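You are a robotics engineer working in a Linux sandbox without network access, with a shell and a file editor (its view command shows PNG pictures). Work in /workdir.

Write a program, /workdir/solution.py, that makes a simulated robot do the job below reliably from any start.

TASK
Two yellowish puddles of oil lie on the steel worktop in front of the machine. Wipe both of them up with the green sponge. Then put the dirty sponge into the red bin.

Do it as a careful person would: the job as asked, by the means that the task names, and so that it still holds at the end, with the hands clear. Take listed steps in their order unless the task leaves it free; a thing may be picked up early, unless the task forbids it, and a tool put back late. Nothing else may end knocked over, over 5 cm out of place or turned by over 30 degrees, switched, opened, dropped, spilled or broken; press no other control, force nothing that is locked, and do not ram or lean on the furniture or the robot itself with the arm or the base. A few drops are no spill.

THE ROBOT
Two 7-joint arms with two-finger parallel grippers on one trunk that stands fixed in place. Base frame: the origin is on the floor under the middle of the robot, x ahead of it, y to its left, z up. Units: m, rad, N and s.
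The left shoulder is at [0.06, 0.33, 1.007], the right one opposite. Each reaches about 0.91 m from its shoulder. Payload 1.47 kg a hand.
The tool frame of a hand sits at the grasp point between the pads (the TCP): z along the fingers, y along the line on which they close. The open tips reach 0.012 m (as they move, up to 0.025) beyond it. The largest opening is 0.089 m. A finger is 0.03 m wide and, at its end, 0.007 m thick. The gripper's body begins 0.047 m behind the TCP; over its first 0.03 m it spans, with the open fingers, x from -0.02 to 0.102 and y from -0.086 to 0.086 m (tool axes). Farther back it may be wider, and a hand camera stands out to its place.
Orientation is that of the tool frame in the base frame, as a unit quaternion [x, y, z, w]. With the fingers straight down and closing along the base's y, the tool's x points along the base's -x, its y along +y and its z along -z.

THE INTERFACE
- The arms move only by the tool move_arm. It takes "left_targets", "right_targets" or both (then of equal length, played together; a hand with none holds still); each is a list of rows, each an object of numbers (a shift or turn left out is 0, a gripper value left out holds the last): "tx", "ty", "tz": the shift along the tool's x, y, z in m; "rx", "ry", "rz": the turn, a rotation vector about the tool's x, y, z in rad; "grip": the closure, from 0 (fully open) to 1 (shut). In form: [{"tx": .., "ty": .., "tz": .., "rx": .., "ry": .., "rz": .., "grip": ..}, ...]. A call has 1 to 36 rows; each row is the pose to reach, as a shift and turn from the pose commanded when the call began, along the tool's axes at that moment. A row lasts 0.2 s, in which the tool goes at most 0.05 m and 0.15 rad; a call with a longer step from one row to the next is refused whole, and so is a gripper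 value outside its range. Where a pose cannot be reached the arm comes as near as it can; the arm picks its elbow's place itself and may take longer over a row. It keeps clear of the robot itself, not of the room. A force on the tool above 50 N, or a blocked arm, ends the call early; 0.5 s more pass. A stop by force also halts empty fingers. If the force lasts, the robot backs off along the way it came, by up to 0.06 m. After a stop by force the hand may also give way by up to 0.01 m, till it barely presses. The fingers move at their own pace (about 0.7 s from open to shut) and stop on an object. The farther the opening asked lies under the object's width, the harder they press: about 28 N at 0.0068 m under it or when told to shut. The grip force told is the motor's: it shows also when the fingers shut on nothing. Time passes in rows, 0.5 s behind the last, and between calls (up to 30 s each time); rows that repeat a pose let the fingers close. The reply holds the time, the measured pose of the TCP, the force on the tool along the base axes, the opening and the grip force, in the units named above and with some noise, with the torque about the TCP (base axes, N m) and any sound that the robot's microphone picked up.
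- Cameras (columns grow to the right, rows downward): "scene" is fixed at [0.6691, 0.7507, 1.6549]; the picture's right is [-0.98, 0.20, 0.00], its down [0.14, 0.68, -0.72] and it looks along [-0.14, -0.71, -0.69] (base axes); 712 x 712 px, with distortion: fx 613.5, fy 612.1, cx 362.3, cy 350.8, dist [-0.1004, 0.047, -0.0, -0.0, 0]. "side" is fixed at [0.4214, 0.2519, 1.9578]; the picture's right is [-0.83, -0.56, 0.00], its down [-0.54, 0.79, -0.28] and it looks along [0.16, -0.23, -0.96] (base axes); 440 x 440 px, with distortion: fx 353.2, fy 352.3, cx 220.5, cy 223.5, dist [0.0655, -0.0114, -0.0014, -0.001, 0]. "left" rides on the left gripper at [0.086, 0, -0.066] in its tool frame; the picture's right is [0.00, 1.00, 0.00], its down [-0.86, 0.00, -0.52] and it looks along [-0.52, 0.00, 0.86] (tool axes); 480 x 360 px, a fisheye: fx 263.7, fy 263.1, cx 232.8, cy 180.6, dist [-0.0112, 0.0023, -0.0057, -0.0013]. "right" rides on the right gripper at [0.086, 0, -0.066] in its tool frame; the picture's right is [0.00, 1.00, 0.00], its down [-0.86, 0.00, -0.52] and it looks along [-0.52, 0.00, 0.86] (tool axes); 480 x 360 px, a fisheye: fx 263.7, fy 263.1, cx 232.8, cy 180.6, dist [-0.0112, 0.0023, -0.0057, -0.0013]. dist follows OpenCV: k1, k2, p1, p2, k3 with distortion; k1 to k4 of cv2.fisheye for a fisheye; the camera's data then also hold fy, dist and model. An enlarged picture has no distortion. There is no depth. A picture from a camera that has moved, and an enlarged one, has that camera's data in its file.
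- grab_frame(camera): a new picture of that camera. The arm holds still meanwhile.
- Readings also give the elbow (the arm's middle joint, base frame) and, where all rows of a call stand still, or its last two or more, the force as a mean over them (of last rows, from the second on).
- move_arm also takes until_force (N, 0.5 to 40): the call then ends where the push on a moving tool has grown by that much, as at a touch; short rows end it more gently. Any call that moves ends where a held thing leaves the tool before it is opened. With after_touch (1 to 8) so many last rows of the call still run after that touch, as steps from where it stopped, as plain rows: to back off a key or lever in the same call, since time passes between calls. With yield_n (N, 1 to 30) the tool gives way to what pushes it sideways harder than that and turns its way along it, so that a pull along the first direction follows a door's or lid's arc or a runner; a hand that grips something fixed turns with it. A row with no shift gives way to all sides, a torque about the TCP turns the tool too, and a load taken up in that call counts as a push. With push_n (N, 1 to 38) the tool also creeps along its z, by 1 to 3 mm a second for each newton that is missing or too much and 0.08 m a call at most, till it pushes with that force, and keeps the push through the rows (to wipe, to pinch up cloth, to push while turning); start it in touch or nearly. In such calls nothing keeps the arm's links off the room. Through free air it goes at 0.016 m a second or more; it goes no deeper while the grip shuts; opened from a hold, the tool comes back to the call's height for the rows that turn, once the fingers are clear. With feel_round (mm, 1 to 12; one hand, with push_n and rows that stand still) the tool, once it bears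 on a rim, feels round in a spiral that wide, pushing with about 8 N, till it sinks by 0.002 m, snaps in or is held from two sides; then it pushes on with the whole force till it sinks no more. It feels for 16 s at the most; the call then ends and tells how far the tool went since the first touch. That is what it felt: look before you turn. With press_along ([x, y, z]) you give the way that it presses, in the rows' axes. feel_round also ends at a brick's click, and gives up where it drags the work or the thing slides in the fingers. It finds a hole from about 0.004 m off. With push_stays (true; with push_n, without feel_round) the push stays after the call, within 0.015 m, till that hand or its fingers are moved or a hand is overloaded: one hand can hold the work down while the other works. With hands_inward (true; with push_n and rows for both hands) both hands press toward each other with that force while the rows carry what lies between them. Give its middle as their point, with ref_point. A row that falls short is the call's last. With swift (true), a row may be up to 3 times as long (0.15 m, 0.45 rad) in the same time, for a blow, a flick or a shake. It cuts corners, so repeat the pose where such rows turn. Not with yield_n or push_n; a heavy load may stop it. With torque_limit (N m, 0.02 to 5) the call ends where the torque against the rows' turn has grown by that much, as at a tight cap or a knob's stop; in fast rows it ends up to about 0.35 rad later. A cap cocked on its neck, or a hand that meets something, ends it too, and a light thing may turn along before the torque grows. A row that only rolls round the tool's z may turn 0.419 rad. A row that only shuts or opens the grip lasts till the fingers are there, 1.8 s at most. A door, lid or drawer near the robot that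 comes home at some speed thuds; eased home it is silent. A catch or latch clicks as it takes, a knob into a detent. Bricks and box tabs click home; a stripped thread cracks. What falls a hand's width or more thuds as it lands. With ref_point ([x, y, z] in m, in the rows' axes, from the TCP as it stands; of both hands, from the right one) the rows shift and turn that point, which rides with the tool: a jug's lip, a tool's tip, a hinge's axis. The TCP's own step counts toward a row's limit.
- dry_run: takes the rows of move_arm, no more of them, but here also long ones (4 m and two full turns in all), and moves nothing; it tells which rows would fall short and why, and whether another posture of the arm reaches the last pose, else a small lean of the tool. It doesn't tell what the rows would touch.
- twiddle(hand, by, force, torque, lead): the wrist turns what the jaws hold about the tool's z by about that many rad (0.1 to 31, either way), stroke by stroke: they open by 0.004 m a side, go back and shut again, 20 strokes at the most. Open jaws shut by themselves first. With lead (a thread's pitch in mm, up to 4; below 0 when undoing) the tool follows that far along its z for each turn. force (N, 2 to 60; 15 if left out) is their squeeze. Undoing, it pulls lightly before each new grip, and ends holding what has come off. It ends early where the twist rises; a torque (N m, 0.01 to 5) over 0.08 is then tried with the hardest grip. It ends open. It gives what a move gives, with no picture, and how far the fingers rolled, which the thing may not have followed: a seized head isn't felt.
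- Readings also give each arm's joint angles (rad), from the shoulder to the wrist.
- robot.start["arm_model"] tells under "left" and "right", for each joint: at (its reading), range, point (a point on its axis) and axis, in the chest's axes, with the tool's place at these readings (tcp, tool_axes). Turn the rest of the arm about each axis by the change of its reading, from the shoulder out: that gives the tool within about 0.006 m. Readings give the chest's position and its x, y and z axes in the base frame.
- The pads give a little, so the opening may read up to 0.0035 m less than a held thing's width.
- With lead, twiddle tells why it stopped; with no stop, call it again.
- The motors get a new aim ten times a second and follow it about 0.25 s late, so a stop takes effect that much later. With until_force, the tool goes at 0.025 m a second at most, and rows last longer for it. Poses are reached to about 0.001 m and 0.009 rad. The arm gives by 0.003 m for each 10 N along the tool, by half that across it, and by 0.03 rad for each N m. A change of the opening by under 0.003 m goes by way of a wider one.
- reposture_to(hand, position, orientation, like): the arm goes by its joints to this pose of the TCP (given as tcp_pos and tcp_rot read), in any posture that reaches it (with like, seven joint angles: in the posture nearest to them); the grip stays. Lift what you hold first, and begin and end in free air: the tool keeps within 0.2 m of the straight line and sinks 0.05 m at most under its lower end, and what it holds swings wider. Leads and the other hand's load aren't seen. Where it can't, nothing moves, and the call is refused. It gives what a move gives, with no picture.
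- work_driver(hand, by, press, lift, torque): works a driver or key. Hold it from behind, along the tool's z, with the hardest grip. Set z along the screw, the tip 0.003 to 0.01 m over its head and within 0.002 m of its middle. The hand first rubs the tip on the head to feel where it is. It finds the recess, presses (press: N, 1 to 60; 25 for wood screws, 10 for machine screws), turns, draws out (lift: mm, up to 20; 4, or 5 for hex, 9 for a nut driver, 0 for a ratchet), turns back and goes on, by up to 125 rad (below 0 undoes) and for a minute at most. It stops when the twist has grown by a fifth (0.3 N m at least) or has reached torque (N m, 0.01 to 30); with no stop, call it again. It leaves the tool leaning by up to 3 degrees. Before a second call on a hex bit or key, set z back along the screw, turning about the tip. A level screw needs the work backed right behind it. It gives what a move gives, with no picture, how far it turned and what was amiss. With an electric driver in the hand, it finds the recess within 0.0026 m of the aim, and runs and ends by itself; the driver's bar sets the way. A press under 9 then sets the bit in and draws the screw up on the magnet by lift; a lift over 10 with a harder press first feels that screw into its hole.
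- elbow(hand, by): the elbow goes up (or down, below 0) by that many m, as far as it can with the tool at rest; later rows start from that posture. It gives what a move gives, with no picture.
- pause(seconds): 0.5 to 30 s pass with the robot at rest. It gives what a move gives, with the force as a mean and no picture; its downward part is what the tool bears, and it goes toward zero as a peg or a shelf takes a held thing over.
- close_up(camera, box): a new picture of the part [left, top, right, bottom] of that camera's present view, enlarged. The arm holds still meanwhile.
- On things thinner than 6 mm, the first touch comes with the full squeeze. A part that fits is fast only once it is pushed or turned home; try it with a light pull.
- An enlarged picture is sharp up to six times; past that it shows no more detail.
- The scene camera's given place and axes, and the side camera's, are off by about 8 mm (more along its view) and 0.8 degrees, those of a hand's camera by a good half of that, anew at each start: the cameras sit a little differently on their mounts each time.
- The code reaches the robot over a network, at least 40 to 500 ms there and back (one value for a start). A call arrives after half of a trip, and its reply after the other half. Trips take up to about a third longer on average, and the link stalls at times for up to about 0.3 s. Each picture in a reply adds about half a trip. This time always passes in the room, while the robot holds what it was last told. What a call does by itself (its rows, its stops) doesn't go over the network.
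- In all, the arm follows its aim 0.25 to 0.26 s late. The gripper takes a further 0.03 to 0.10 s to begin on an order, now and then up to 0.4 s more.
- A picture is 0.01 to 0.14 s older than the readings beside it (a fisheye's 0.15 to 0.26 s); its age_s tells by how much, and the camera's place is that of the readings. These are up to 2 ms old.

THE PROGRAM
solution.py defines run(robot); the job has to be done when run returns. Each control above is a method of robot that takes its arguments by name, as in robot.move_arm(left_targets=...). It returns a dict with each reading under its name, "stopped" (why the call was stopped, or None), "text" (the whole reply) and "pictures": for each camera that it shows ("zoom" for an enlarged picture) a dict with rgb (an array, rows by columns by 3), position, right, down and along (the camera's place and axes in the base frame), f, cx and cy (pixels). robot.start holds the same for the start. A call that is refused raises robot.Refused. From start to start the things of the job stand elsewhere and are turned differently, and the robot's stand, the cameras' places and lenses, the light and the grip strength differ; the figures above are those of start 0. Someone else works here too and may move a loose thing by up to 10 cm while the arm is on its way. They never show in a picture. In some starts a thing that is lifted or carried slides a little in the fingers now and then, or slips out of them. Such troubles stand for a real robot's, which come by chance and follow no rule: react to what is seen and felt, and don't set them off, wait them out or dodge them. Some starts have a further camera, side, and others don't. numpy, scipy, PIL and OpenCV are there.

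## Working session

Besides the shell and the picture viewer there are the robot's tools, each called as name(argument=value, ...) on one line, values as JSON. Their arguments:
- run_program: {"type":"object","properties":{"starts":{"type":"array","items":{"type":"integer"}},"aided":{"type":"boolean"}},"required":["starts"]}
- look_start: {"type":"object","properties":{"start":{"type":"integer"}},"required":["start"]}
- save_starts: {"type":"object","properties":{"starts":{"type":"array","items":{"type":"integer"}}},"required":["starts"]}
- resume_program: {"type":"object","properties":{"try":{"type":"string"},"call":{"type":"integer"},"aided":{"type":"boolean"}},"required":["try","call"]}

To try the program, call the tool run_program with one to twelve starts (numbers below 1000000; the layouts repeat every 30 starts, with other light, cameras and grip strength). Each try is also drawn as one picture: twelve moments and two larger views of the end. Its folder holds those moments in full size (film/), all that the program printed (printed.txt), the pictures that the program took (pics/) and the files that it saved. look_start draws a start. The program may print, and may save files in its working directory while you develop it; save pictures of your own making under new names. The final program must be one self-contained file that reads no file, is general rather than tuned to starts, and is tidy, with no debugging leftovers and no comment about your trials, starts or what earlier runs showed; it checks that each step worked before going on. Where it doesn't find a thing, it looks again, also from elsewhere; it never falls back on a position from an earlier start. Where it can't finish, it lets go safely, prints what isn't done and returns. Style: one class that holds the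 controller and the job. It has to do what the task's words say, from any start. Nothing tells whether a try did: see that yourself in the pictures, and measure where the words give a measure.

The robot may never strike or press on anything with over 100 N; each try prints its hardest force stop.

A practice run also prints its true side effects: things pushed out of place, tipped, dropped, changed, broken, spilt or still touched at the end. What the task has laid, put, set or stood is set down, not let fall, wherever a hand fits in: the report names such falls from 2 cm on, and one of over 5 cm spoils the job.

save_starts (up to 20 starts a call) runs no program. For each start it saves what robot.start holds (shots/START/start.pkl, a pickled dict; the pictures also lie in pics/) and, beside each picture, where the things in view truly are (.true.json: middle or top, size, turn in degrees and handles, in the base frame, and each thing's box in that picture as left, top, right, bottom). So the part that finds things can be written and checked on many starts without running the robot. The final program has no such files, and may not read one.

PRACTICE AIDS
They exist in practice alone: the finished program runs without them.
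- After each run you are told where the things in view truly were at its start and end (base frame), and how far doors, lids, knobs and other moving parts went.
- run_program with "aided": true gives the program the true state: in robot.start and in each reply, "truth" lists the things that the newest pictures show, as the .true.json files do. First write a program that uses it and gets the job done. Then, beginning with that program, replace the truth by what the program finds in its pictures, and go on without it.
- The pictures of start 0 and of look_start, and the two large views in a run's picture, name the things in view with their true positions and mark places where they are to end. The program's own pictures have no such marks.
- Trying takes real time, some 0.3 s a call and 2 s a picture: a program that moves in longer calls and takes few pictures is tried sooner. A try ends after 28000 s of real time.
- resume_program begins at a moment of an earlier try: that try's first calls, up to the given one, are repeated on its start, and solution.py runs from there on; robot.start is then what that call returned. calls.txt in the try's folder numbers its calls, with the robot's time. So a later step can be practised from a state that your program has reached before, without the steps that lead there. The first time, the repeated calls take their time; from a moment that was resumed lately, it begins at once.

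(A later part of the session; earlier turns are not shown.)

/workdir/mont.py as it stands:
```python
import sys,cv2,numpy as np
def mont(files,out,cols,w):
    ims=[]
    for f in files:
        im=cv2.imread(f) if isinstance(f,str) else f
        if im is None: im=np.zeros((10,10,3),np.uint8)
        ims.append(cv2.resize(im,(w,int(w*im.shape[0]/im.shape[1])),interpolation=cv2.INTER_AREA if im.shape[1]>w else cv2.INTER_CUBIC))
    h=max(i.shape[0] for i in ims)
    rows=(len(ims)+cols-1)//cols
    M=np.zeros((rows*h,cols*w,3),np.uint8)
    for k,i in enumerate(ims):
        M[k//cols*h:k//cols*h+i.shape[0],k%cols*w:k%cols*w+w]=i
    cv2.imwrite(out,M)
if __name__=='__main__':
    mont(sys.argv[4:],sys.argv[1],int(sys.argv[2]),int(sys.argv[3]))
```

```bash
cd /workdir && for s in 26 2 22 14 16 6; do echo == $s; sed -n '/INJECT/,$p' runs/028_start$s/log.txt | grep -E "INJECT|NUDGE|PICK|moved True" | cut -c1-150; done; cp job.py job_v7.py; cp job.py solution.py; cmp job.py solution.py && md5sum solution.py
```

```text
== 26
 119.5 INJECT STAND
 129.8 NUDGE [0.628 0.042 0.542] true [ 0.637  0.049 -2.598  0.867]
 142.8 NUDGED True [0.574 0.129 0.576] true [0.603 0.092 2.309 0.836]
 152.9 NUDGE [ 0.602  0.091 -0.845] true [0.603 0.092 2.309 0.836]
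 168.1 NUDGED False [0.661 0.142 0.66 ] true [0.669 0.13  2.38  0.836]
 191.5 PICK right False top 0.8194
 218.4 PICK left True top 0.8203
 248.3 PICK right True top 0.8201
== 2
 113.4 INJECT STAND
 124.3 NUDGE [0.609 0.055 0.28 ] true [ 0.596  0.051 -2.835  0.867]
 138.9 NUDGED True [0.592 0.105 0.61 ] true [ 0.596  0.05  -2.835  0.867]
 151.2 NUDGE [0.609 0.05  0.299] true [ 0.596  0.05  -2.835  0.867]
 166.9 NUDGED True [0.578 0.144 0.605] true [0.583 0.092 1.818 0.836]
 179.5 NUDGE [0.582 0.091 1.819] true [0.583 0.092 1.818 0.836]
 196.8 NUDGED False [0.632 0.151 0.681] true [0.64  0.137 1.889 0.836]
 223.1 PICK right True top 0.8203
== 22
 103.6 INJECT STAND
 113.5 NUDGE [0.611 0.009 3.367] true [ 0.597  0.004 -2.916  0.867]
 127.4 NUDGED True [0.582 0.106 0.549] true [0.584 0.061 1.773 0.836]
 139.2 NUDGE [0.583 0.062 1.785] true [0.584 0.061 1.773 0.836]
 155.8 NUDGED False [0.64  0.113 0.642] true [0.617 0.146 1.717 0.836]
 180.9 PICK right True top 0.8201
== 14
 116.1 INJECT STAND
 127.4 NUDGE [0.562 0.06  0.284] true [ 0.548  0.054 -2.865  0.867]
 143.8 NUDGED True [0.529 0.154 0.661] true [0.533 0.108 1.794 0.836]
 157.4 NUDGE [0.533 0.11  1.8  ] true [0.533 0.108 1.794 0.836]
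 175.6 NUDGED False [0.588 0.169 0.749] true [0.614 0.137 1.854 0.836]
 203.6 PICK right True top 0.8202
== 16
 115.4 INJECT STAND
 127.1 NUDGE [0.562 0.11  0.224] true [ 0.547  0.105 -2.916  0.867]
 143.1 NUDGED True [0.539 0.207 0.723] true [0.536 0.16  1.717 0.836]
 157.8 NUDGE [0.535 0.161 1.714] true [0.536 0.16  1.717 0.836]
 176.2 NUDGED False [0.592 0.216 0.801] true [0.608 0.193 1.84  0.836]
 205.1 PICK right False top 0.8197
 238.7 PICK right True top 0.8201
== 6
 100.6 INJECT STAND
 110.8 NUDGE [0.61  0.003 0.217] true [ 5.970e-01  1.000e-03 -2.932e+00  8.670e-01]
 124.6 NUDGED True [0.585 0.1   0.543] true [0.585 0.052 1.751 0.836]
 136.0 NUDGE [0.586 0.052 1.751] true [0.585 0.052 1.751 0.836]
 152.0 NUDGED False [0.638 0.106 0.633] true [0.616 0.139 1.67  0.836]
 175.8 PICK right True top 0.8202
d30e3effba5418ce5c1bc06a9743dd8f  solution.py
```

```bash
cd /workdir && python3 - <<'E'
import numpy as np,glob
used={int(d.split('start')[1]) for d in glob.glob('runs/*_start*')}|{int(d.split('/')[1]) for d in glob.glob('shots/*') if d.split('/')[1].isdigit()}
r=np.random.default_rng(5);L=r.permutation(30)
n=[int(30*r.integers(10,33000)+i) for i in L]
assert not used&set(n)
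for k in range(3): print(n[10*k:10*k+10],[x%30 for x in n[10*k:10*k+10]])
E
```

```text
[894499, 268959, 358082, 870877, 185273, 63864, 370361, 672486, 121272, 861437] [19, 9, 2, 7, 23, 24, 11, 6, 12, 17]
[337833, 225297, 539159, 886516, 875101, 863515, 303620, 18628, 770418, 700504] [3, 27, 29, 16, 1, 25, 20, 28, 18, 4]
[763346, 1485, 37750, 498463, 332002, 432450, 921995, 201471, 522854, 321878] [26, 15, 10, 13, 22, 0, 5, 21, 14, 8]
```

run_program(starts=[894499,268959,358082,870877,185273,63864,370361,672486,121272,861437])

```text
start 894499: the program ran to its end; ended at 163 s after 85 calls; force stops 0; side effects: none; picture: runs/029_start894499/film.png
truly, at the start (base frame, m): sponge middle [0.589, 0.31, 0.836]; reject bin middle [0.609, -0.258, 0.882], turned 136.0 degrees
truly, at the end (base frame, m): sponge middle [0.616, -0.273, 0.84]; reject bin middle [0.609, -0.258, 0.883], turned 136.0 degrees; red cap middle [0.561, 0.579, 0.83], turned -90.0 degrees; red cap middle [0.561, 0.625, 0.83], turned -90.0 degrees; red cap middle [0.608, 0.605, 0.83], turned -90.0 degrees
truly, parts that move: gauge plunger slides from 0 (shut) to 45 (open) mm: -0 at the start, -0 to -0 on the way, -0 at the end; reset button slides from 0 (shut) to 4 (open) mm: -0 at the start, -0 to -0 on the way, -0 at the end; cycle button slides from 0 (shut) to 4 (open) mm: -0 at the start, -0 to -0 on the way, -0 at the end; emergency stop button slides from 0 (shut) to 8 (open) mm: 0 at the start, 0 to 0 on the way, 0 at the end; fill button slides from 0 (shut) to 4 (open) mm: -0 at the start, -0 to -0 on the way, -0 at the end; dose dial turns from 0 (shut) to 90 (open) degrees: 0 at the start, 0 to 0 on the way, 0 at the end
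Done: the oil is wiped up and the sponge is in the bin.

start 268959: the program ran to its end; ended at 161 s after 85 calls; force stops 0; side effects: none; picture: runs/029_start268959/film.png
truly, at the start (base frame, m): sponge middle [0.598, 0.291, 0.836]; reject bin middle [0.838, -0.269, 0.882], turned 77.0 degrees
truly, at the end (base frame, m): sponge middle [0.83, -0.258, 0.84]; reject bin middle [0.838, -0.269, 0.882], turned 77.0 degrees
truly, parts that move: gauge plunger slides from 0 (shut) to 45 (open) mm: -0 at the start, -0 to -0 on the way, -0 at the end; outfeed guard slides from 0 (shut) to 380 (open) mm: 0 at the start, 0 to 0 on the way, 0 at the end; reset button slides from 0 (shut) to 4 (open) mm: -0 at the start, -0 to -0 on the way, -0 at the end; cycle button slides from 0 (shut) to 4 (open) mm: -0 at the start, -0 to -0 on the way, -0 at the end; emergency stop button slides from 0 (shut) to 8 (open) mm: 0 at the start, 0 to 0 on the way, 0 at the end; fill button slides from 0 (shut) to 4 (open) mm: -0 at the start, -0 to -0 on the way, -0 at the end; dose dial turns from 0 (shut) to 90 (open) degrees: 0 at the start, 0 to 0 on the way, 0 at the end
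Done: the oil is wiped up and the sponge is in the bin.

start 358082: the program ran to its end; ended at 185 s after 85 calls; force stops 0; side effects: none; picture: runs/029_start358082/film.png
truly, at the start (base frame, m): sponge middle [0.661, 0.331, 0.836]; reject bin middle [0.857, -0.267, 0.882], turned -24.0 degrees
truly, at the end (base frame, m): sponge middle [0.848, -0.277, 0.84]; reject bin middle [0.857, -0.267, 0.882], turned -24.0 degrees
truly, parts that move: gauge plunger slides from 0 (shut) to 45 (open) mm: -0 at the start, -0 to -0 on the way, -0 at the end; outfeed guard slides from 0 (shut) to 380 (open) mm: 0 at the start, 0 to 0 on the way, 0 at the end; reset button slides from 0 (shut) to 4 (open) mm: -0 at the start, -0 to -0 on the way, -0 at the end; cycle button slides from 0 (shut) to 4 (open) mm: -0 at the start, -0 to -0 on the way, -0 at the end; emergency stop button slides from 0 (shut) to 8 (open) mm: 0 at the start, 0 to 0 on the way, 0 at the end; fill button slides from 0 (shut) to 4 (open) mm: -0 at the start, -0 to -0 on the way, -0 at the end; dose dial turns from 0 (shut) to 90 (open) degrees: 0 at the start, 0 to 0 on the way, 0 at the end
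Done: the oil is wiped up and the sponge is in the bin.

start 870877: the program ran to its end; ended at 158 s after 85 calls; force stops 0; side effects: none; picture: runs/029_start870877/film.png
truly, at the start (base frame, m): sponge middle [0.528, 0.4, 0.836]; reject bin middle [0.758, -0.188, 0.882], turned -106.0 degrees
truly, at the end (base frame, m): sponge middle [0.754, -0.174, 0.84]; reject bin middle [0.758, -0.188, 0.882], turned -106.0 degrees; gauge plunger middle [0.8, -0.45, 1.096], slid to -0.0 (shut 0.0, open 0.045)
truly, parts that move: gauge plunger slides from 0 (shut) to 45 (open) mm: -0 at the start, -0 to -0 on the way, -0 at the end; outfeed guard slides from 0 (shut) to 380 (open) mm: 0 at the start, 0 to 0 on the way, 0 at the end; reset button slides from 0 (shut) to 4 (open) mm: -0 at the start, -0 to -0 on the way, -0 at the end; cycle button slides from 0 (shut) to 4 (open) mm: -0 at the start, -0 to -0 on the way, -0 at the end; emergency stop button slides from 0 (shut) to 8 (open) mm: 0 at the start, 0 to 0 on the way, 0 at the end; fill button slides from 0 (shut) to 4 (open) mm: -0 at the start, -0 to -0 on the way, -0 at the end; dose dial turns from 0 (shut) to 90 (open) degrees: 0 at the start, 0 to 0 on the way, 0 at the end
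Done: the oil is wiped up and the sponge is in the bin.

start 185273: the program ran to its end; ended at 187 s after 85 calls; force stops 0; side effects: none; picture: runs/029_start185273/film.png
truly, at the start (base frame, m): sponge middle [0.823, 0.417, 0.836]; reject bin middle [0.819, -0.245, 0.882], turned -39.0 degrees
truly, at the end (base frame, m): sponge middle [0.812, -0.26, 0.84]; reject bin middle [0.819, -0.245, 0.882], turned -39.0 degrees
truly, parts that move: gauge plunger slides from 0 (shut) to 45 (open) mm: -0 at the start, -0 to -0 on the way, -0 at the end; outfeed guard slides from 0 (shut) to 380 (open) mm: 0 at the start, 0 to 0 on the way, 0 at the end; reset button slides from 0 (shut) to 4 (open) mm: -0 at the start, -0 to -0 on the way, -0 at the end; emergency stop button slides from 0 (shut) to 8 (open) mm: 0 at the start, 0 to 0 on the way, 0 at the end; cycle button slides from 0 (shut) to 4 (open) mm: -0 at the start, -0 to -0 on the way, -0 at the end; fill button slides from 0 (shut) to 4 (open) mm: -0 at the start, -0 to -0 on the way, -0 at the end; dose dial turns from 0 (shut) to 90 (open) degrees: 0 at the start, 0 to 0 on the way, 0 at the end; head up button slides from 0 (shut) to 4 (open) mm: -0 at the start, -0 to -0 on the way, -0 at the end
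Done: the oil is wiped up and the sponge is in the bin.

start 63864: the program ran to its end; ended at 169 s after 85 calls; force stops 0; side effects: none; picture: runs/029_start63864/film.png
truly, at the start (base frame, m): sponge middle [0.617, 0.288, 0.836]; reject bin middle [0.78, -0.285, 0.882], turned 110.0 degrees
truly, at the end (base frame, m): sponge middle [0.778, -0.289, 0.84]; reject bin middle [0.78, -0.285, 0.882], turned 110.0 degrees; red cap middle [0.561, 0.629, 0.83], turned -90.0 degrees; gauge plunger middle [0.8, -0.5, 1.096], slid to -0.0 (shut 0.0, open 0.045)
truly, parts that move: gauge plunger slides from 0 (shut) to 45 (open) mm: -0 at the start, -0 to -0 on the way, -0 at the end; outfeed guard slides from 0 (shut) to 380 (open) mm: 0 at the start, 0 to 0 on the way, 0 at the end; reset button slides from 0 (shut) to 4 (open) mm: -0 at the start, -0 to -0 on the way, -0 at the end; cycle button slides from 0 (shut) to 4 (open) mm: -0 at the start, -0 to -0 on the way, -0 at the end; emergency stop button slides from 0 (shut) to 8 (open) mm: 0 at the start, 0 to 0 on the way, 0 at the end; fill button slides from 0 (shut) to 4 (open) mm: -0 at the start, -0 to -0 on the way, -0 at the end; dose dial turns from 0 (shut) to 90 (open) degrees: 0 at the start, 0 to 0 on the way, 0 at the end
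Done: the oil is wiped up and the sponge is in the bin.

start 370361: the program ran to its end; ended at 169 s after 85 calls; force stops 0; side effects: none; picture: runs/029_start370361/film.png
truly, at the start (base frame, m): sponge middle [0.724, 0.437, 0.836]; reject bin middle [0.731, -0.353, 0.882], turned -52.0 degrees
truly, at the end (base frame, m): sponge middle [0.737, -0.368, 0.84]; reject bin middle [0.731, -0.353, 0.882], turned -52.0 degrees
truly, parts that move: gauge plunger slides from 0 (shut) to 45 (open) mm: -0 at the start, -0 to -0 on the way, -0 at the end; outfeed guard slides from 0 (shut) to 380 (open) mm: 0 at the start, 0 to 0 on the way, 0 at the end; reset button slides from 0 (shut) to 4 (open) mm: -0 at the start, -0 to -0 on the way, -0 at the end; cycle button slides from 0 (shut) to 4 (open) mm: -0 at the start, -0 to -0 on the way, -0 at the end; emergency stop button slides from 0 (shut) to 8 (open) mm: 0 at the start, 0 to 0 on the way, 0 at the end; fill button slides from 0 (shut) to 4 (open) mm: -0 at the start, -0 to -0 on the way, -0 at the end; dose dial turns from 0 (shut) to 90 (open) degrees: 0 at the start, 0 to 0 on the way, 0 at the end; head up button slides from 0 (shut) to 4 (open) mm: -0 at the start, -0 to -0 on the way, -0 at the end
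Done: the oil is wiped up and the sponge is in the bin.

start 672486: the program ran to its end; ended at 158 s after 85 calls; force stops 0; side effects: none; picture: runs/029_start672486/film.png
truly, at the start (base frame, m): sponge middle [0.607, 0.342, 0.836]; reject bin middle [0.614, -0.465, 0.882], turned 16.0 degrees
truly, at the end (base frame, m): sponge middle [0.63, -0.462, 0.84]; reject bin middle [0.614, -0.465, 0.882], turned 16.0 degrees; red cap middle [0.611, 0.579, 0.83], turned -90.0 degrees
truly, parts that move: gauge plunger slides from 0 (shut) to 45 (open) mm: -0 at the start, -0 to -0 on the way, -0 at the end; check scale tare button slides from 0 (shut) to 2 (open) mm: -0 at the start, -0 to -0 on the way, -0 at the end; reset button slides from 0 (shut) to 4 (open) mm: -0 at the start, -0 to -0 on the way, -0 at the end; cycle button slides from 0 (shut) to 4 (open) mm: -0 at the start, -0 to -0 on the way, -0 at the end; emergency stop button slides from 0 (shut) to 8 (open) mm: 0 at the start, 0 to 0 on the way, 0 at the end; fill button slides from 0 (shut) to 4 (open) mm: -0 at the start, -0 to -0 on the way, -0 at the end; dose dial turns from 0 (shut) to 90 (open) degrees: 0 at the start, 0 to 0 on the way, 0 at the end; head up button slides from 0 (shut) to 4 (open) mm: -0 at the start, -0 to -0 on the way, -0 at the end
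Done: the oil is wiped up and the sponge is in the bin.

start 121272: the program ran to its end; ended at 176 s after 85 calls; force stops 0; side effects: none; picture: runs/029_start121272/film.png
truly, at the start (base frame, m): sponge middle [0.731, 0.315, 0.836]; reject bin middle [0.608, -0.326, 0.882], turned 17.0 degrees
truly, at the end (base frame, m): sponge middle [0.621, -0.317, 0.84]; reject bin middle [0.608, -0.326, 0.882], turned 17.0 degrees; red cap middle [0.611, 0.579, 0.83], turned -90.0 degrees
truly, parts that move: gauge plunger slides from 0 (shut) to 45 (open) mm: -0 at the start, -0 to -0 on the way, -0 at the end; reset button slides from 0 (shut) to 4 (open) mm: -0 at the start, -0 to -0 on the way, -0 at the end; cycle button slides from 0 (shut) to 4 (open) mm: -0 at the start, -0 to -0 on the way, -0 at the end; emergency stop button slides from 0 (shut) to 8 (open) mm: 0 at the start, 0 to 0 on the way, 0 at the end; fill button slides from 0 (shut) to 4 (open) mm: -0 at the start, -0 to -0 on the way, -0 at the end; dose dial turns from 0 (shut) to 90 (open) degrees: 0 at the start, 0 to 0 on the way, 0 at the end; head up button slides from 0 (shut) to 4 (open) mm: -0 at the start, -0 to -0 on the way, -0 at the end
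Done: the oil is wiped up and the sponge is in the bin.

start 861437: the program ran to its end; ended at 149 s after 85 calls; force stops 0; side effects: none; picture: runs/029_start861437/film.png
truly, at the start (base frame, m): sponge middle [0.559, 0.314, 0.836]; reject bin middle [0.563, -0.268, 0.882], turned 18.0 degrees
truly, at the end (base frame, m): sponge middle [0.579, -0.259, 0.84]; reject bin middle [0.563, -0.268, 0.882], turned 18.0 degrees; gauge plunger middle [0.8, -0.45, 1.096], slid to -0.0 (shut 0.0, open 0.045)
truly, parts that move: gauge plunger slides from 0 (shut) to 45 (open) mm: -0 at the start, -0 to -0 on the way, -0 at the end; reset button slides from 0 (shut) to 4 (open) mm: -0 at the start, -0 to -0 on the way, -0 at the end; cycle button slides from 0 (shut) to 4 (open) mm: -0 at the start, -0 to -0 on the way, -0 at the end; emergency stop button slides from 0 (shut) to 8 (open) mm: 0 at the start, 0 to 0 on the way, 0 at the end; fill button slides from 0 (shut) to 4 (open) mm: -0 at the start, -0 to -0 on the way, -0 at the end; dose dial turns from 0 (shut) to 90 (open) degrees: 0 at the start, 0 to 0 on the way, 0 at the end; head up button slides from 0 (shut) to 4 (open) mm: -0 at the start, -0 to -0 on the way, -0 at the end
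Done: the oil is wiped up and the sponge is in the bin.
```

```bash
cd /workdir && python3 endview.py 029
```

```text
63864 2 left 0
121272 2 left 0
185273 2 left 0
268959 2 left 0
358082 2 left 0
370361 2 left 0
672486 2 left 0
861437 2 left 0
870877 2 left 0
894499 2 left 0
```

View /workdir/m1.png

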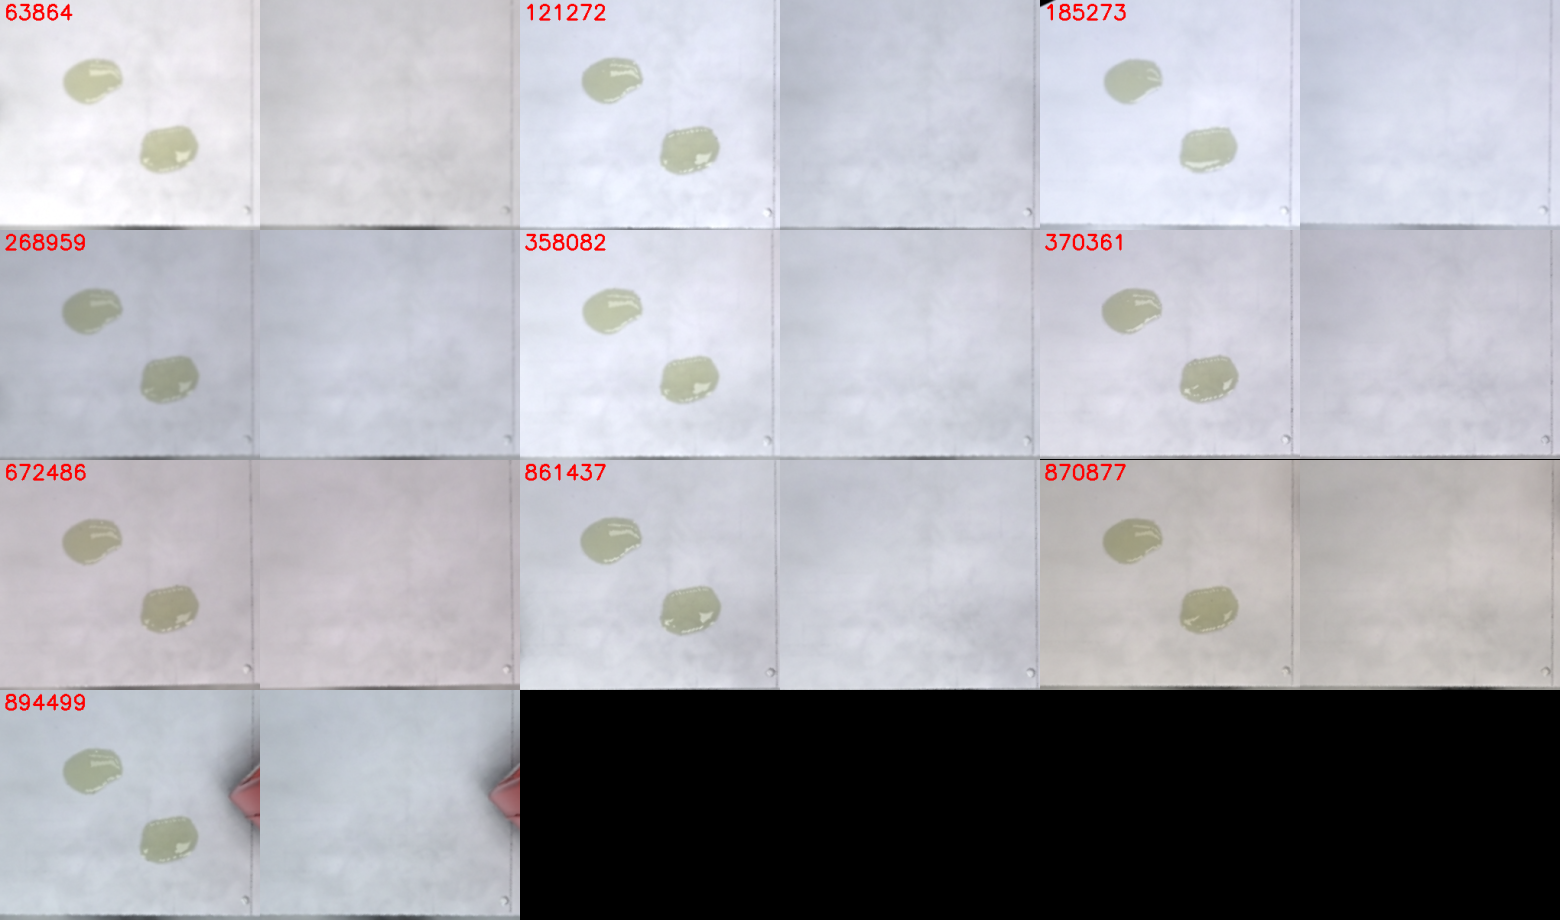

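View /workdir/m2.png

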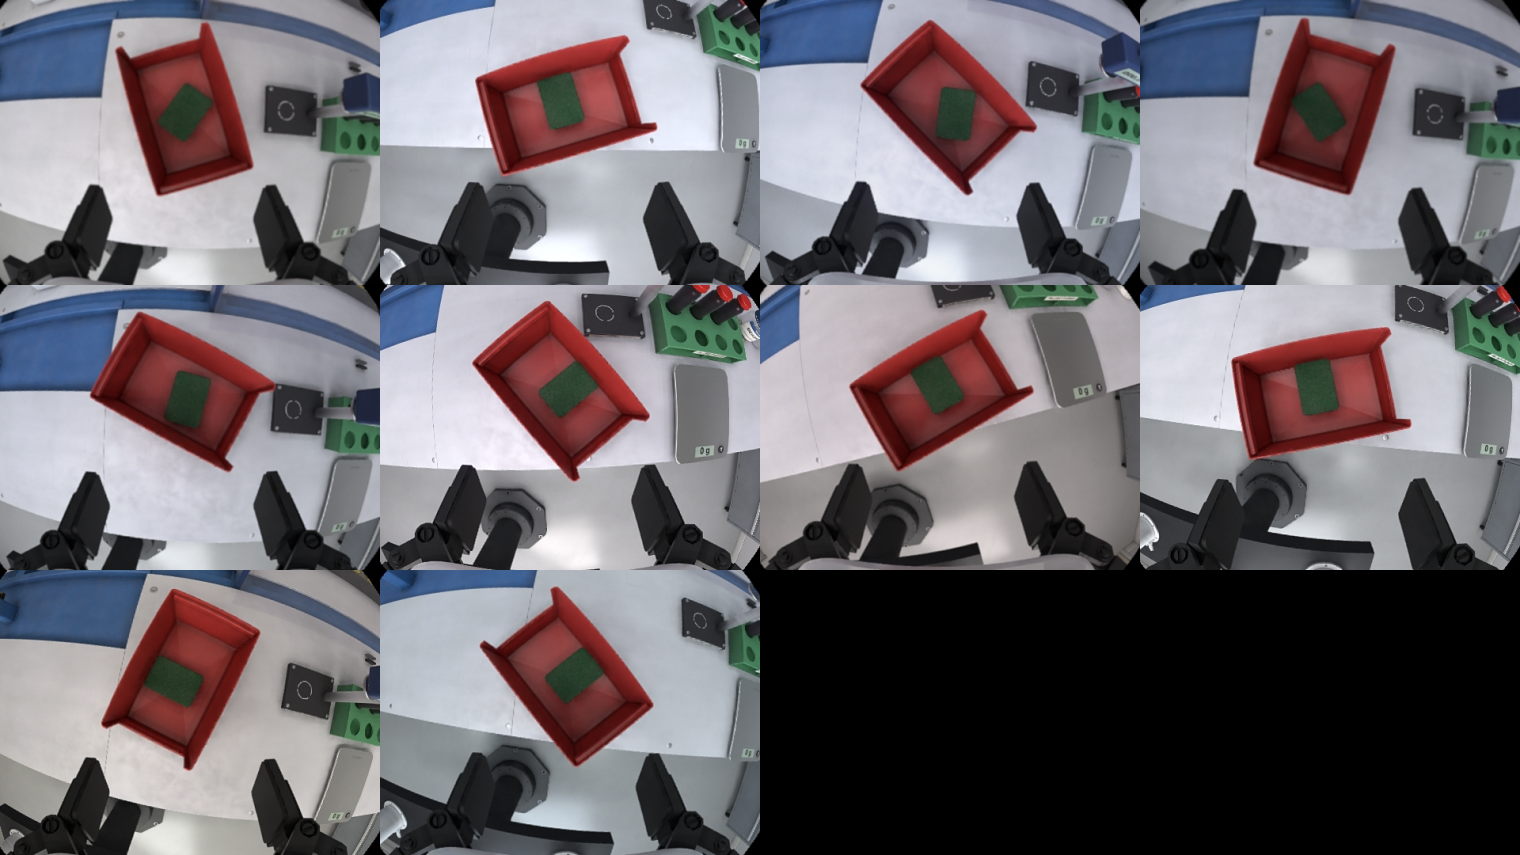

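run_program(starts=[337833,225297,539159,886516,875101,863515,303620,18628,770418,700504])

```text
start 337833: the program ran to its end; ended at 190 s after 110 calls; force stops 0; side effects: none; picture: runs/030_start337833/film.png
truly, at the start (base frame, m): sponge middle [0.792, 0.484, 0.836]; reject bin middle [0.853, -0.221, 0.882], turned -98.0 degrees
truly, at the end (base frame, m): sponge middle [0.861, -0.217, 0.84]; reject bin middle [0.853, -0.221, 0.882], turned -98.0 degrees
truly, parts that move: gauge plunger slides from 0 (shut) to 45 (open) mm: -0 at the start, -0 to -0 on the way, -0 at the end; outfeed guard slides from 0 (shut) to 380 (open) mm: 0 at the start, 0 to 0 on the way, 0 at the end; reset button slides from 0 (shut) to 4 (open) mm: -0 at the start, -0 to -0 on the way, -0 at the end; cycle button slides from 0 (shut) to 4 (open) mm: -0 at the start, -0 to -0 on the way, -0 at the end; emergency stop button slides from 0 (shut) to 8 (open) mm: 0 at the start, 0 to 0 on the way, 0 at the end; fill button slides from 0 (shut) to 4 (open) mm: -0 at the start, -0 to -0 on the way, -0 at the end; dose dial turns from 0 (shut) to 90 (open) degrees: 0 at the start, 0 to 0 on the way, 0 at the end; head up button slides from 0 (shut) to 4 (open) mm: -0 at the start, -0 to -0 on the way, -0 at the end
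Done: the oil is wiped up and the sponge is in the bin.

start 225297: the program ran to its end; ended at 184 s after 85 calls; force stops 0; side effects: none; picture: runs/030_start225297/film.png
truly, at the start (base frame, m): sponge middle [0.691, 0.207, 0.836]; reject bin middle [0.637, -0.364, 0.882], turned -33.0 degrees
truly, at the end (base frame, m): sponge middle [0.649, -0.372, 0.84]; reject bin middle [0.637, -0.364, 0.882], turned -33.0 degrees; red cap middle [0.611, 0.579, 0.83], turned -90.0 degrees
truly, parts that move: gauge plunger slides from 0 (shut) to 45 (open) mm: -0 at the start, -0 to -0 on the way, -0 at the end; reset button slides from 0 (shut) to 4 (open) mm: -0 at the start, -0 to -0 on the way, -0 at the end; emergency stop button slides from 0 (shut) to 8 (open) mm: 0 at the start, 0 to 0 on the way, 0 at the end; cycle button slides from 0 (shut) to 4 (open) mm: -0 at the start, -0 to -0 on the way, -0 at the end; fill button slides from 0 (shut) to 4 (open) mm: -0 at the start, -0 to -0 on the way, -0 at the end; dose dial turns from 0 (shut) to 90 (open) degrees: 0 at the start, 0 to 0 on the way, 0 at the end
Done: the oil is wiped up and the sponge is in the bin.

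start 539159: the program ran to its end; ended at 160 s after 85 calls; force stops 0; side effects: none; picture: runs/030_start539159/film.png
truly, at the start (base frame, m): sponge middle [0.59, 0.419, 0.836]; reject bin middle [0.634, -0.242, 0.882], turned -119.0 degrees; red cap middle [0.561, 0.679, 0.83], turned -90.0 degrees; red cap middle [0.561, 0.725, 0.83], turned -90.0 degrees; red cap middle [0.561, 0.771, 0.83], turned -90.0 degrees; cap tray middle [0.585, 0.725, 0.829], turned -90.0 degrees; red cap middle [0.608, 0.705, 0.83], turned -90.0 degrees
truly, at the end (base frame, m): sponge middle [0.641, -0.23, 0.84]; reject bin middle [0.634, -0.242, 0.882], turned -119.0 degrees; gauge plunger middle [0.8, -0.45, 1.096], slid to -0.0 (shut 0.0, open 0.045)
truly, parts that move: gauge plunger slides from 0 (shut) to 45 (open) mm: -0 at the start, -0 to -0 on the way, -0 at the end; outfeed guard slides from 0 (shut) to 380 (open) mm: 0 at the start, 0 to 0 on the way, 0 at the end; reset button slides from 0 (shut) to 4 (open) mm: -0 at the start, -0 to -0 on the way, -0 at the end; cycle button slides from 0 (shut) to 4 (open) mm: -0 at the start, -0 to -0 on the way, -0 at the end; emergency stop button slides from 0 (shut) to 8 (open) mm: 0 at the start, 0 to 0 on the way, 0 at the end; fill button slides from 0 (shut) to 4 (open) mm: -0 at the start, -0 to -0 on the way, -0 at the end; dose dial turns from 0 (shut) to 90 (open) degrees: 0 at the start, 0 to 0 on the way, 0 at the end; head up button slides from 0 (shut) to 4 (open) mm: -0 at the start, -0 to -0 on the way, -0 at the end
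Done: the oil is wiped up and the sponge is in the bin.

start 886516: the program ran to its end; ended at 181 s after 85 calls; force stops 0; side effects: none; picture: runs/030_start886516/film.png
truly, at the start (base frame, m): sponge middle [0.723, 0.427, 0.836]; reject bin middle [0.564, -0.451, 0.882], turned -174.0 degrees
truly, at the end (base frame, m): sponge middle [0.577, -0.448, 0.84]; reject bin middle [0.564, -0.451, 0.882], turned -174.0 degrees; gauge plunger middle [0.8, -0.45, 1.096], slid to -0.0 (shut 0.0, open 0.045)
truly, parts that move: gauge plunger slides from 0 (shut) to 45 (open) mm: -0 at the start, -0 to -0 on the way, -0 at the end; check scale tare button slides from 0 (shut) to 2 (open) mm: -0 at the start, -0 to -0 on the way, -0 at the end; outfeed guard slides from 0 (shut) to 380 (open) mm: 0 at the start, 0 to 0 on the way, 0 at the end; reset button slides from 0 (shut) to 4 (open) mm: -0 at the start, -0 to -0 on the way, -0 at the end; emergency stop button slides from 0 (shut) to 8 (open) mm: 0 at the start, 0 to 0 on the way, 0 at the end; cycle button slides from 0 (shut) to 4 (open) mm: -0 at the start, -0 to -0 on the way, -0 at the end; fill button slides from 0 (shut) to 4 (open) mm: -0 at the start, -0 to -0 on the way, -0 at the end; dose dial turns from 0 (shut) to 90 (open) degrees: 0 at the start, 0 to 0 on the way, 0 at the end
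Done: the oil is wiped up and the sponge is in the bin.

start 875101: the program ran to its end; ended at 155 s after 85 calls; force stops 0; side effects: none; picture: runs/030_start875101/film.png
truly, at the start (base frame, m): sponge middle [0.806, 0.347, 0.836]; reject bin middle [0.831, -0.226, 0.882], turned 180.0 degrees
truly, at the end (base frame, m): sponge middle [0.836, -0.24, 0.84]; reject bin middle [0.831, -0.226, 0.882], turned 180.0 degrees
truly, parts that move: gauge plunger slides from 0 (shut) to 45 (open) mm: -0 at the start, -0 to -0 on the way, -0 at the end; outfeed guard slides from 0 (shut) to 380 (open) mm: 0 at the start, 0 to 0 on the way, 0 at the end; reset button slides from 0 (shut) to 4 (open) mm: -0 at the start, -0 to -0 on the way, -0 at the end; emergency stop button slides from 0 (shut) to 8 (open) mm: 0 at the start, 0 to 0 on the way, 0 at the end; cycle button slides from 0 (shut) to 4 (open) mm: -0 at the start, -0 to -0 on the way, -0 at the end; fill button slides from 0 (shut) to 4 (open) mm: -0 at the start, -0 to -0 on the way, -0 at the end; dose dial turns from 0 (shut) to 90 (open) degrees: 0 at the start, 0 to 0 on the way, 0 at the end; head up button slides from 0 (shut) to 4 (open) mm: -0 at the start, -0 to -0 on the way, -0 at the end
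Done: the oil is wiped up and the sponge is in the bin.

start 863515: the program ran to its end; ended at 162 s after 85 calls; force stops 0; side effects: none; picture: runs/030_start863515/film.png
truly, at the start (base frame, m): sponge middle [0.721, 0.41, 0.836]; reject bin middle [0.853, -0.332, 0.882], turned -66.0 degrees; red cap middle [0.611, 0.629, 0.83], turned -90.0 degrees
truly, at the end (base frame, m): sponge middle [0.847, -0.339, 0.84]; reject bin middle [0.853, -0.332, 0.882], turned -66.0 degrees
truly, parts that move: gauge plunger slides from 0 (shut) to 45 (open) mm: -0 at the start, -0 to -0 on the way, -0 at the end; outfeed guard slides from 0 (shut) to 380 (open) mm: 0 at the start, 0 to 0 on the way, 0 at the end; reset button slides from 0 (shut) to 4 (open) mm: -0 at the start, -0 to -0 on the way, -0 at the end; cycle button slides from 0 (shut) to 4 (open) mm: -0 at the start, -0 to -0 on the way, -0 at the end; emergency stop button slides from 0 (shut) to 8 (open) mm: 0 at the start, 0 to 0 on the way, 0 at the end; fill button slides from 0 (shut) to 4 (open) mm: -0 at the start, -0 to -0 on the way, -0 at the end; dose dial turns from 0 (shut) to 90 (open) degrees: 0 at the start, 0 to 0 on the way, 0 at the end; head up button slides from 0 (shut) to 4 (open) mm: -0 at the start, -0 to -0 on the way, -0 at the end
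Done: the oil is wiped up and the sponge is in the bin.

start 303620: the program ran to its end; ended at 162 s after 85 calls; force stops 0; side effects: none; picture: runs/030_start303620/film.png
truly, at the start (base frame, m): sponge middle [0.642, 0.202, 0.836]; reject bin middle [0.709, -0.302, 0.882], turned -105.0 degrees
truly, at the end (base frame, m): sponge middle [0.715, -0.288, 0.84]; reject bin middle [0.709, -0.302, 0.882], turned -105.0 degrees
truly, parts that move: gauge plunger slides from 0 (shut) to 45 (open) mm: -0 at the start, -0 to -0 on the way, -0 at the end; reset button slides from 0 (shut) to 4 (open) mm: -0 at the start, -0 to -0 on the way, -0 at the end; cycle button slides from 0 (shut) to 4 (open) mm: -0 at the start, -0 to -0 on the way, -0 at the end; emergency stop button slides from 0 (shut) to 8 (open) mm: 0 at the start, 0 to 0 on the way, 0 at the end; fill button slides from 0 (shut) to 4 (open) mm: -0 at the start, -0 to -0 on the way, -0 at the end; dose dial turns from 0 (shut) to 90 (open) degrees: 0 at the start, 0 to 0 on the way, 0 at the end; head up button slides from 0 (shut) to 4 (open) mm: -0 at the start, -0 to -0 on the way, -0 at the end
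Done: the oil is wiped up and the sponge is in the bin.

start 18628: the program ran to its end; ended at 155 s after 85 calls; force stops 0; side effects: none; picture: runs/030_start18628/film.png
truly, at the start (base frame, m): sponge middle [0.683, 0.26, 0.836]; reject bin middle [0.657, -0.359, 0.882], turned -11.0 degrees
truly, at the end (base frame, m): sponge middle [0.672, -0.35, 0.84]; reject bin middle [0.657, -0.359, 0.882], turned -11.0 degrees; red cap middle [0.611, 0.579, 0.83], turned -90.0 degrees
truly, parts that move: gauge plunger slides from 0 (shut) to 45 (open) mm: -0 at the start, -0 to -0 on the way, -0 at the end; outfeed guard slides from 0 (shut) to 380 (open) mm: 0 at the start, 0 to 0 on the way, 0 at the end; reset button slides from 0 (shut) to 4 (open) mm: -0 at the start, -0 to -0 on the way, -0 at the end; cycle button slides from 0 (shut) to 4 (open) mm: -0 at the start, -0 to -0 on the way, -0 at the end; emergency stop button slides from 0 (shut) to 8 (open) mm: 0 at the start, 0 to 0 on the way, 0 at the end; fill button slides from 0 (shut) to 4 (open) mm: -0 at the start, -0 to -0 on the way, -0 at the end; dose dial turns from 0 (shut) to 90 (open) degrees: 0 at the start, 0 to 0 on the way, 0 at the end
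Done: the oil is wiped up and the sponge is in the bin.

start 770418: the program ran to its end; ended at 155 s after 85 calls; force stops 0; side effects: none; picture: runs/030_start770418/film.png
truly, at the start (base frame, m): sponge middle [0.642, 0.344, 0.836]; reject bin middle [0.784, -0.179, 0.882], turned -163.0 degrees
truly, at the end (base frame, m): sponge middle [0.776, -0.169, 0.84]; reject bin middle [0.784, -0.179, 0.882], turned -163.0 degrees; gauge plunger middle [0.8, -0.45, 1.096], slid to -0.0 (shut 0.0, open 0.045)
truly, parts that move: gauge plunger slides from 0 (shut) to 45 (open) mm: -0 at the start, -0 to -0 on the way, -0 at the end; outfeed guard slides from 0 (shut) to 380 (open) mm: 0 at the start, 0 to 0 on the way, 0 at the end; reset button slides from 0 (shut) to 4 (open) mm: -0 at the start, -0 to -0 on the way, -0 at the end; cycle button slides from 0 (shut) to 4 (open) mm: -0 at the start, -0 to -0 on the way, -0 at the end; emergency stop button slides from 0 (shut) to 8 (open) mm: 0 at the start, 0 to 0 on the way, 0 at the end; fill button slides from 0 (shut) to 4 (open) mm: -0 at the start, -0 to -0 on the way, -0 at the end; dose dial turns from 0 (shut) to 90 (open) degrees: 0 at the start, 0 to 0 on the way, 0 at the end; head up button slides from 0 (shut) to 4 (open) mm: -0 at the start, -0 to -0 on the way, -0 at the end
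Done: the oil is wiped up and the sponge is in the bin.

start 700504: the program ran to its end; ended at 165 s after 85 calls; force stops 0; side effects: none; picture: runs/030_start700504/film.png
truly, at the start (base frame, m): sponge middle [0.793, 0.372, 0.836]; reject bin middle [0.715, -0.317, 0.882], turned 114.0 degrees; red cap middle [0.611, 0.679, 0.83], turned -90.0 degrees; red cap middle [0.611, 0.725, 0.83], turned -90.0 degrees
truly, at the end (base frame, m): sponge middle [0.725, -0.326, 0.84]; reject bin middle [0.715, -0.317, 0.882], turned 114.0 degrees
truly, parts that move: gauge plunger slides from 0 (shut) to 45 (open) mm: -0 at the start, -0 to -0 on the way, -0 at the end; outfeed guard slides from 0 (shut) to 380 (open) mm: 0 at the start, 0 to 0 on the way, 0 at the end; reset button slides from 0 (shut) to 4 (open) mm: -0 at the start, -0 to -0 on the way, -0 at the end; emergency stop button slides from 0 (shut) to 8 (open) mm: 0 at the start, 0 to 0 on the way, 0 at the end; cycle button slides from 0 (shut) to 4 (open) mm: -0 at the start, -0 to -0 on the way, -0 at the end; fill button slides from 0 (shut) to 4 (open) mm: -0 at the start, -0 to -0 on the way, -0 at the end; dose dial turns from 0 (shut) to 90 (open) degrees: 0 at the start, 0 to 0 on the way, 0 at the end; head up button slides from 0 (shut) to 4 (open) mm: -0 at the start, -0 to -0 on the way, -0 at the end
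Done: the oil is wiped up and the sponge is in the bin.
```

```bash
cd /workdir && python3 endview.py 030
```

```text
18628 2 left 0
225297 2 left 0
303620 2 left 0
337833 2 left 0
539159 2 left 0
700504 2 left 0
770418 2 left 0
863515 2 left 0
875101 2 left 0
886516 2 left 0
```

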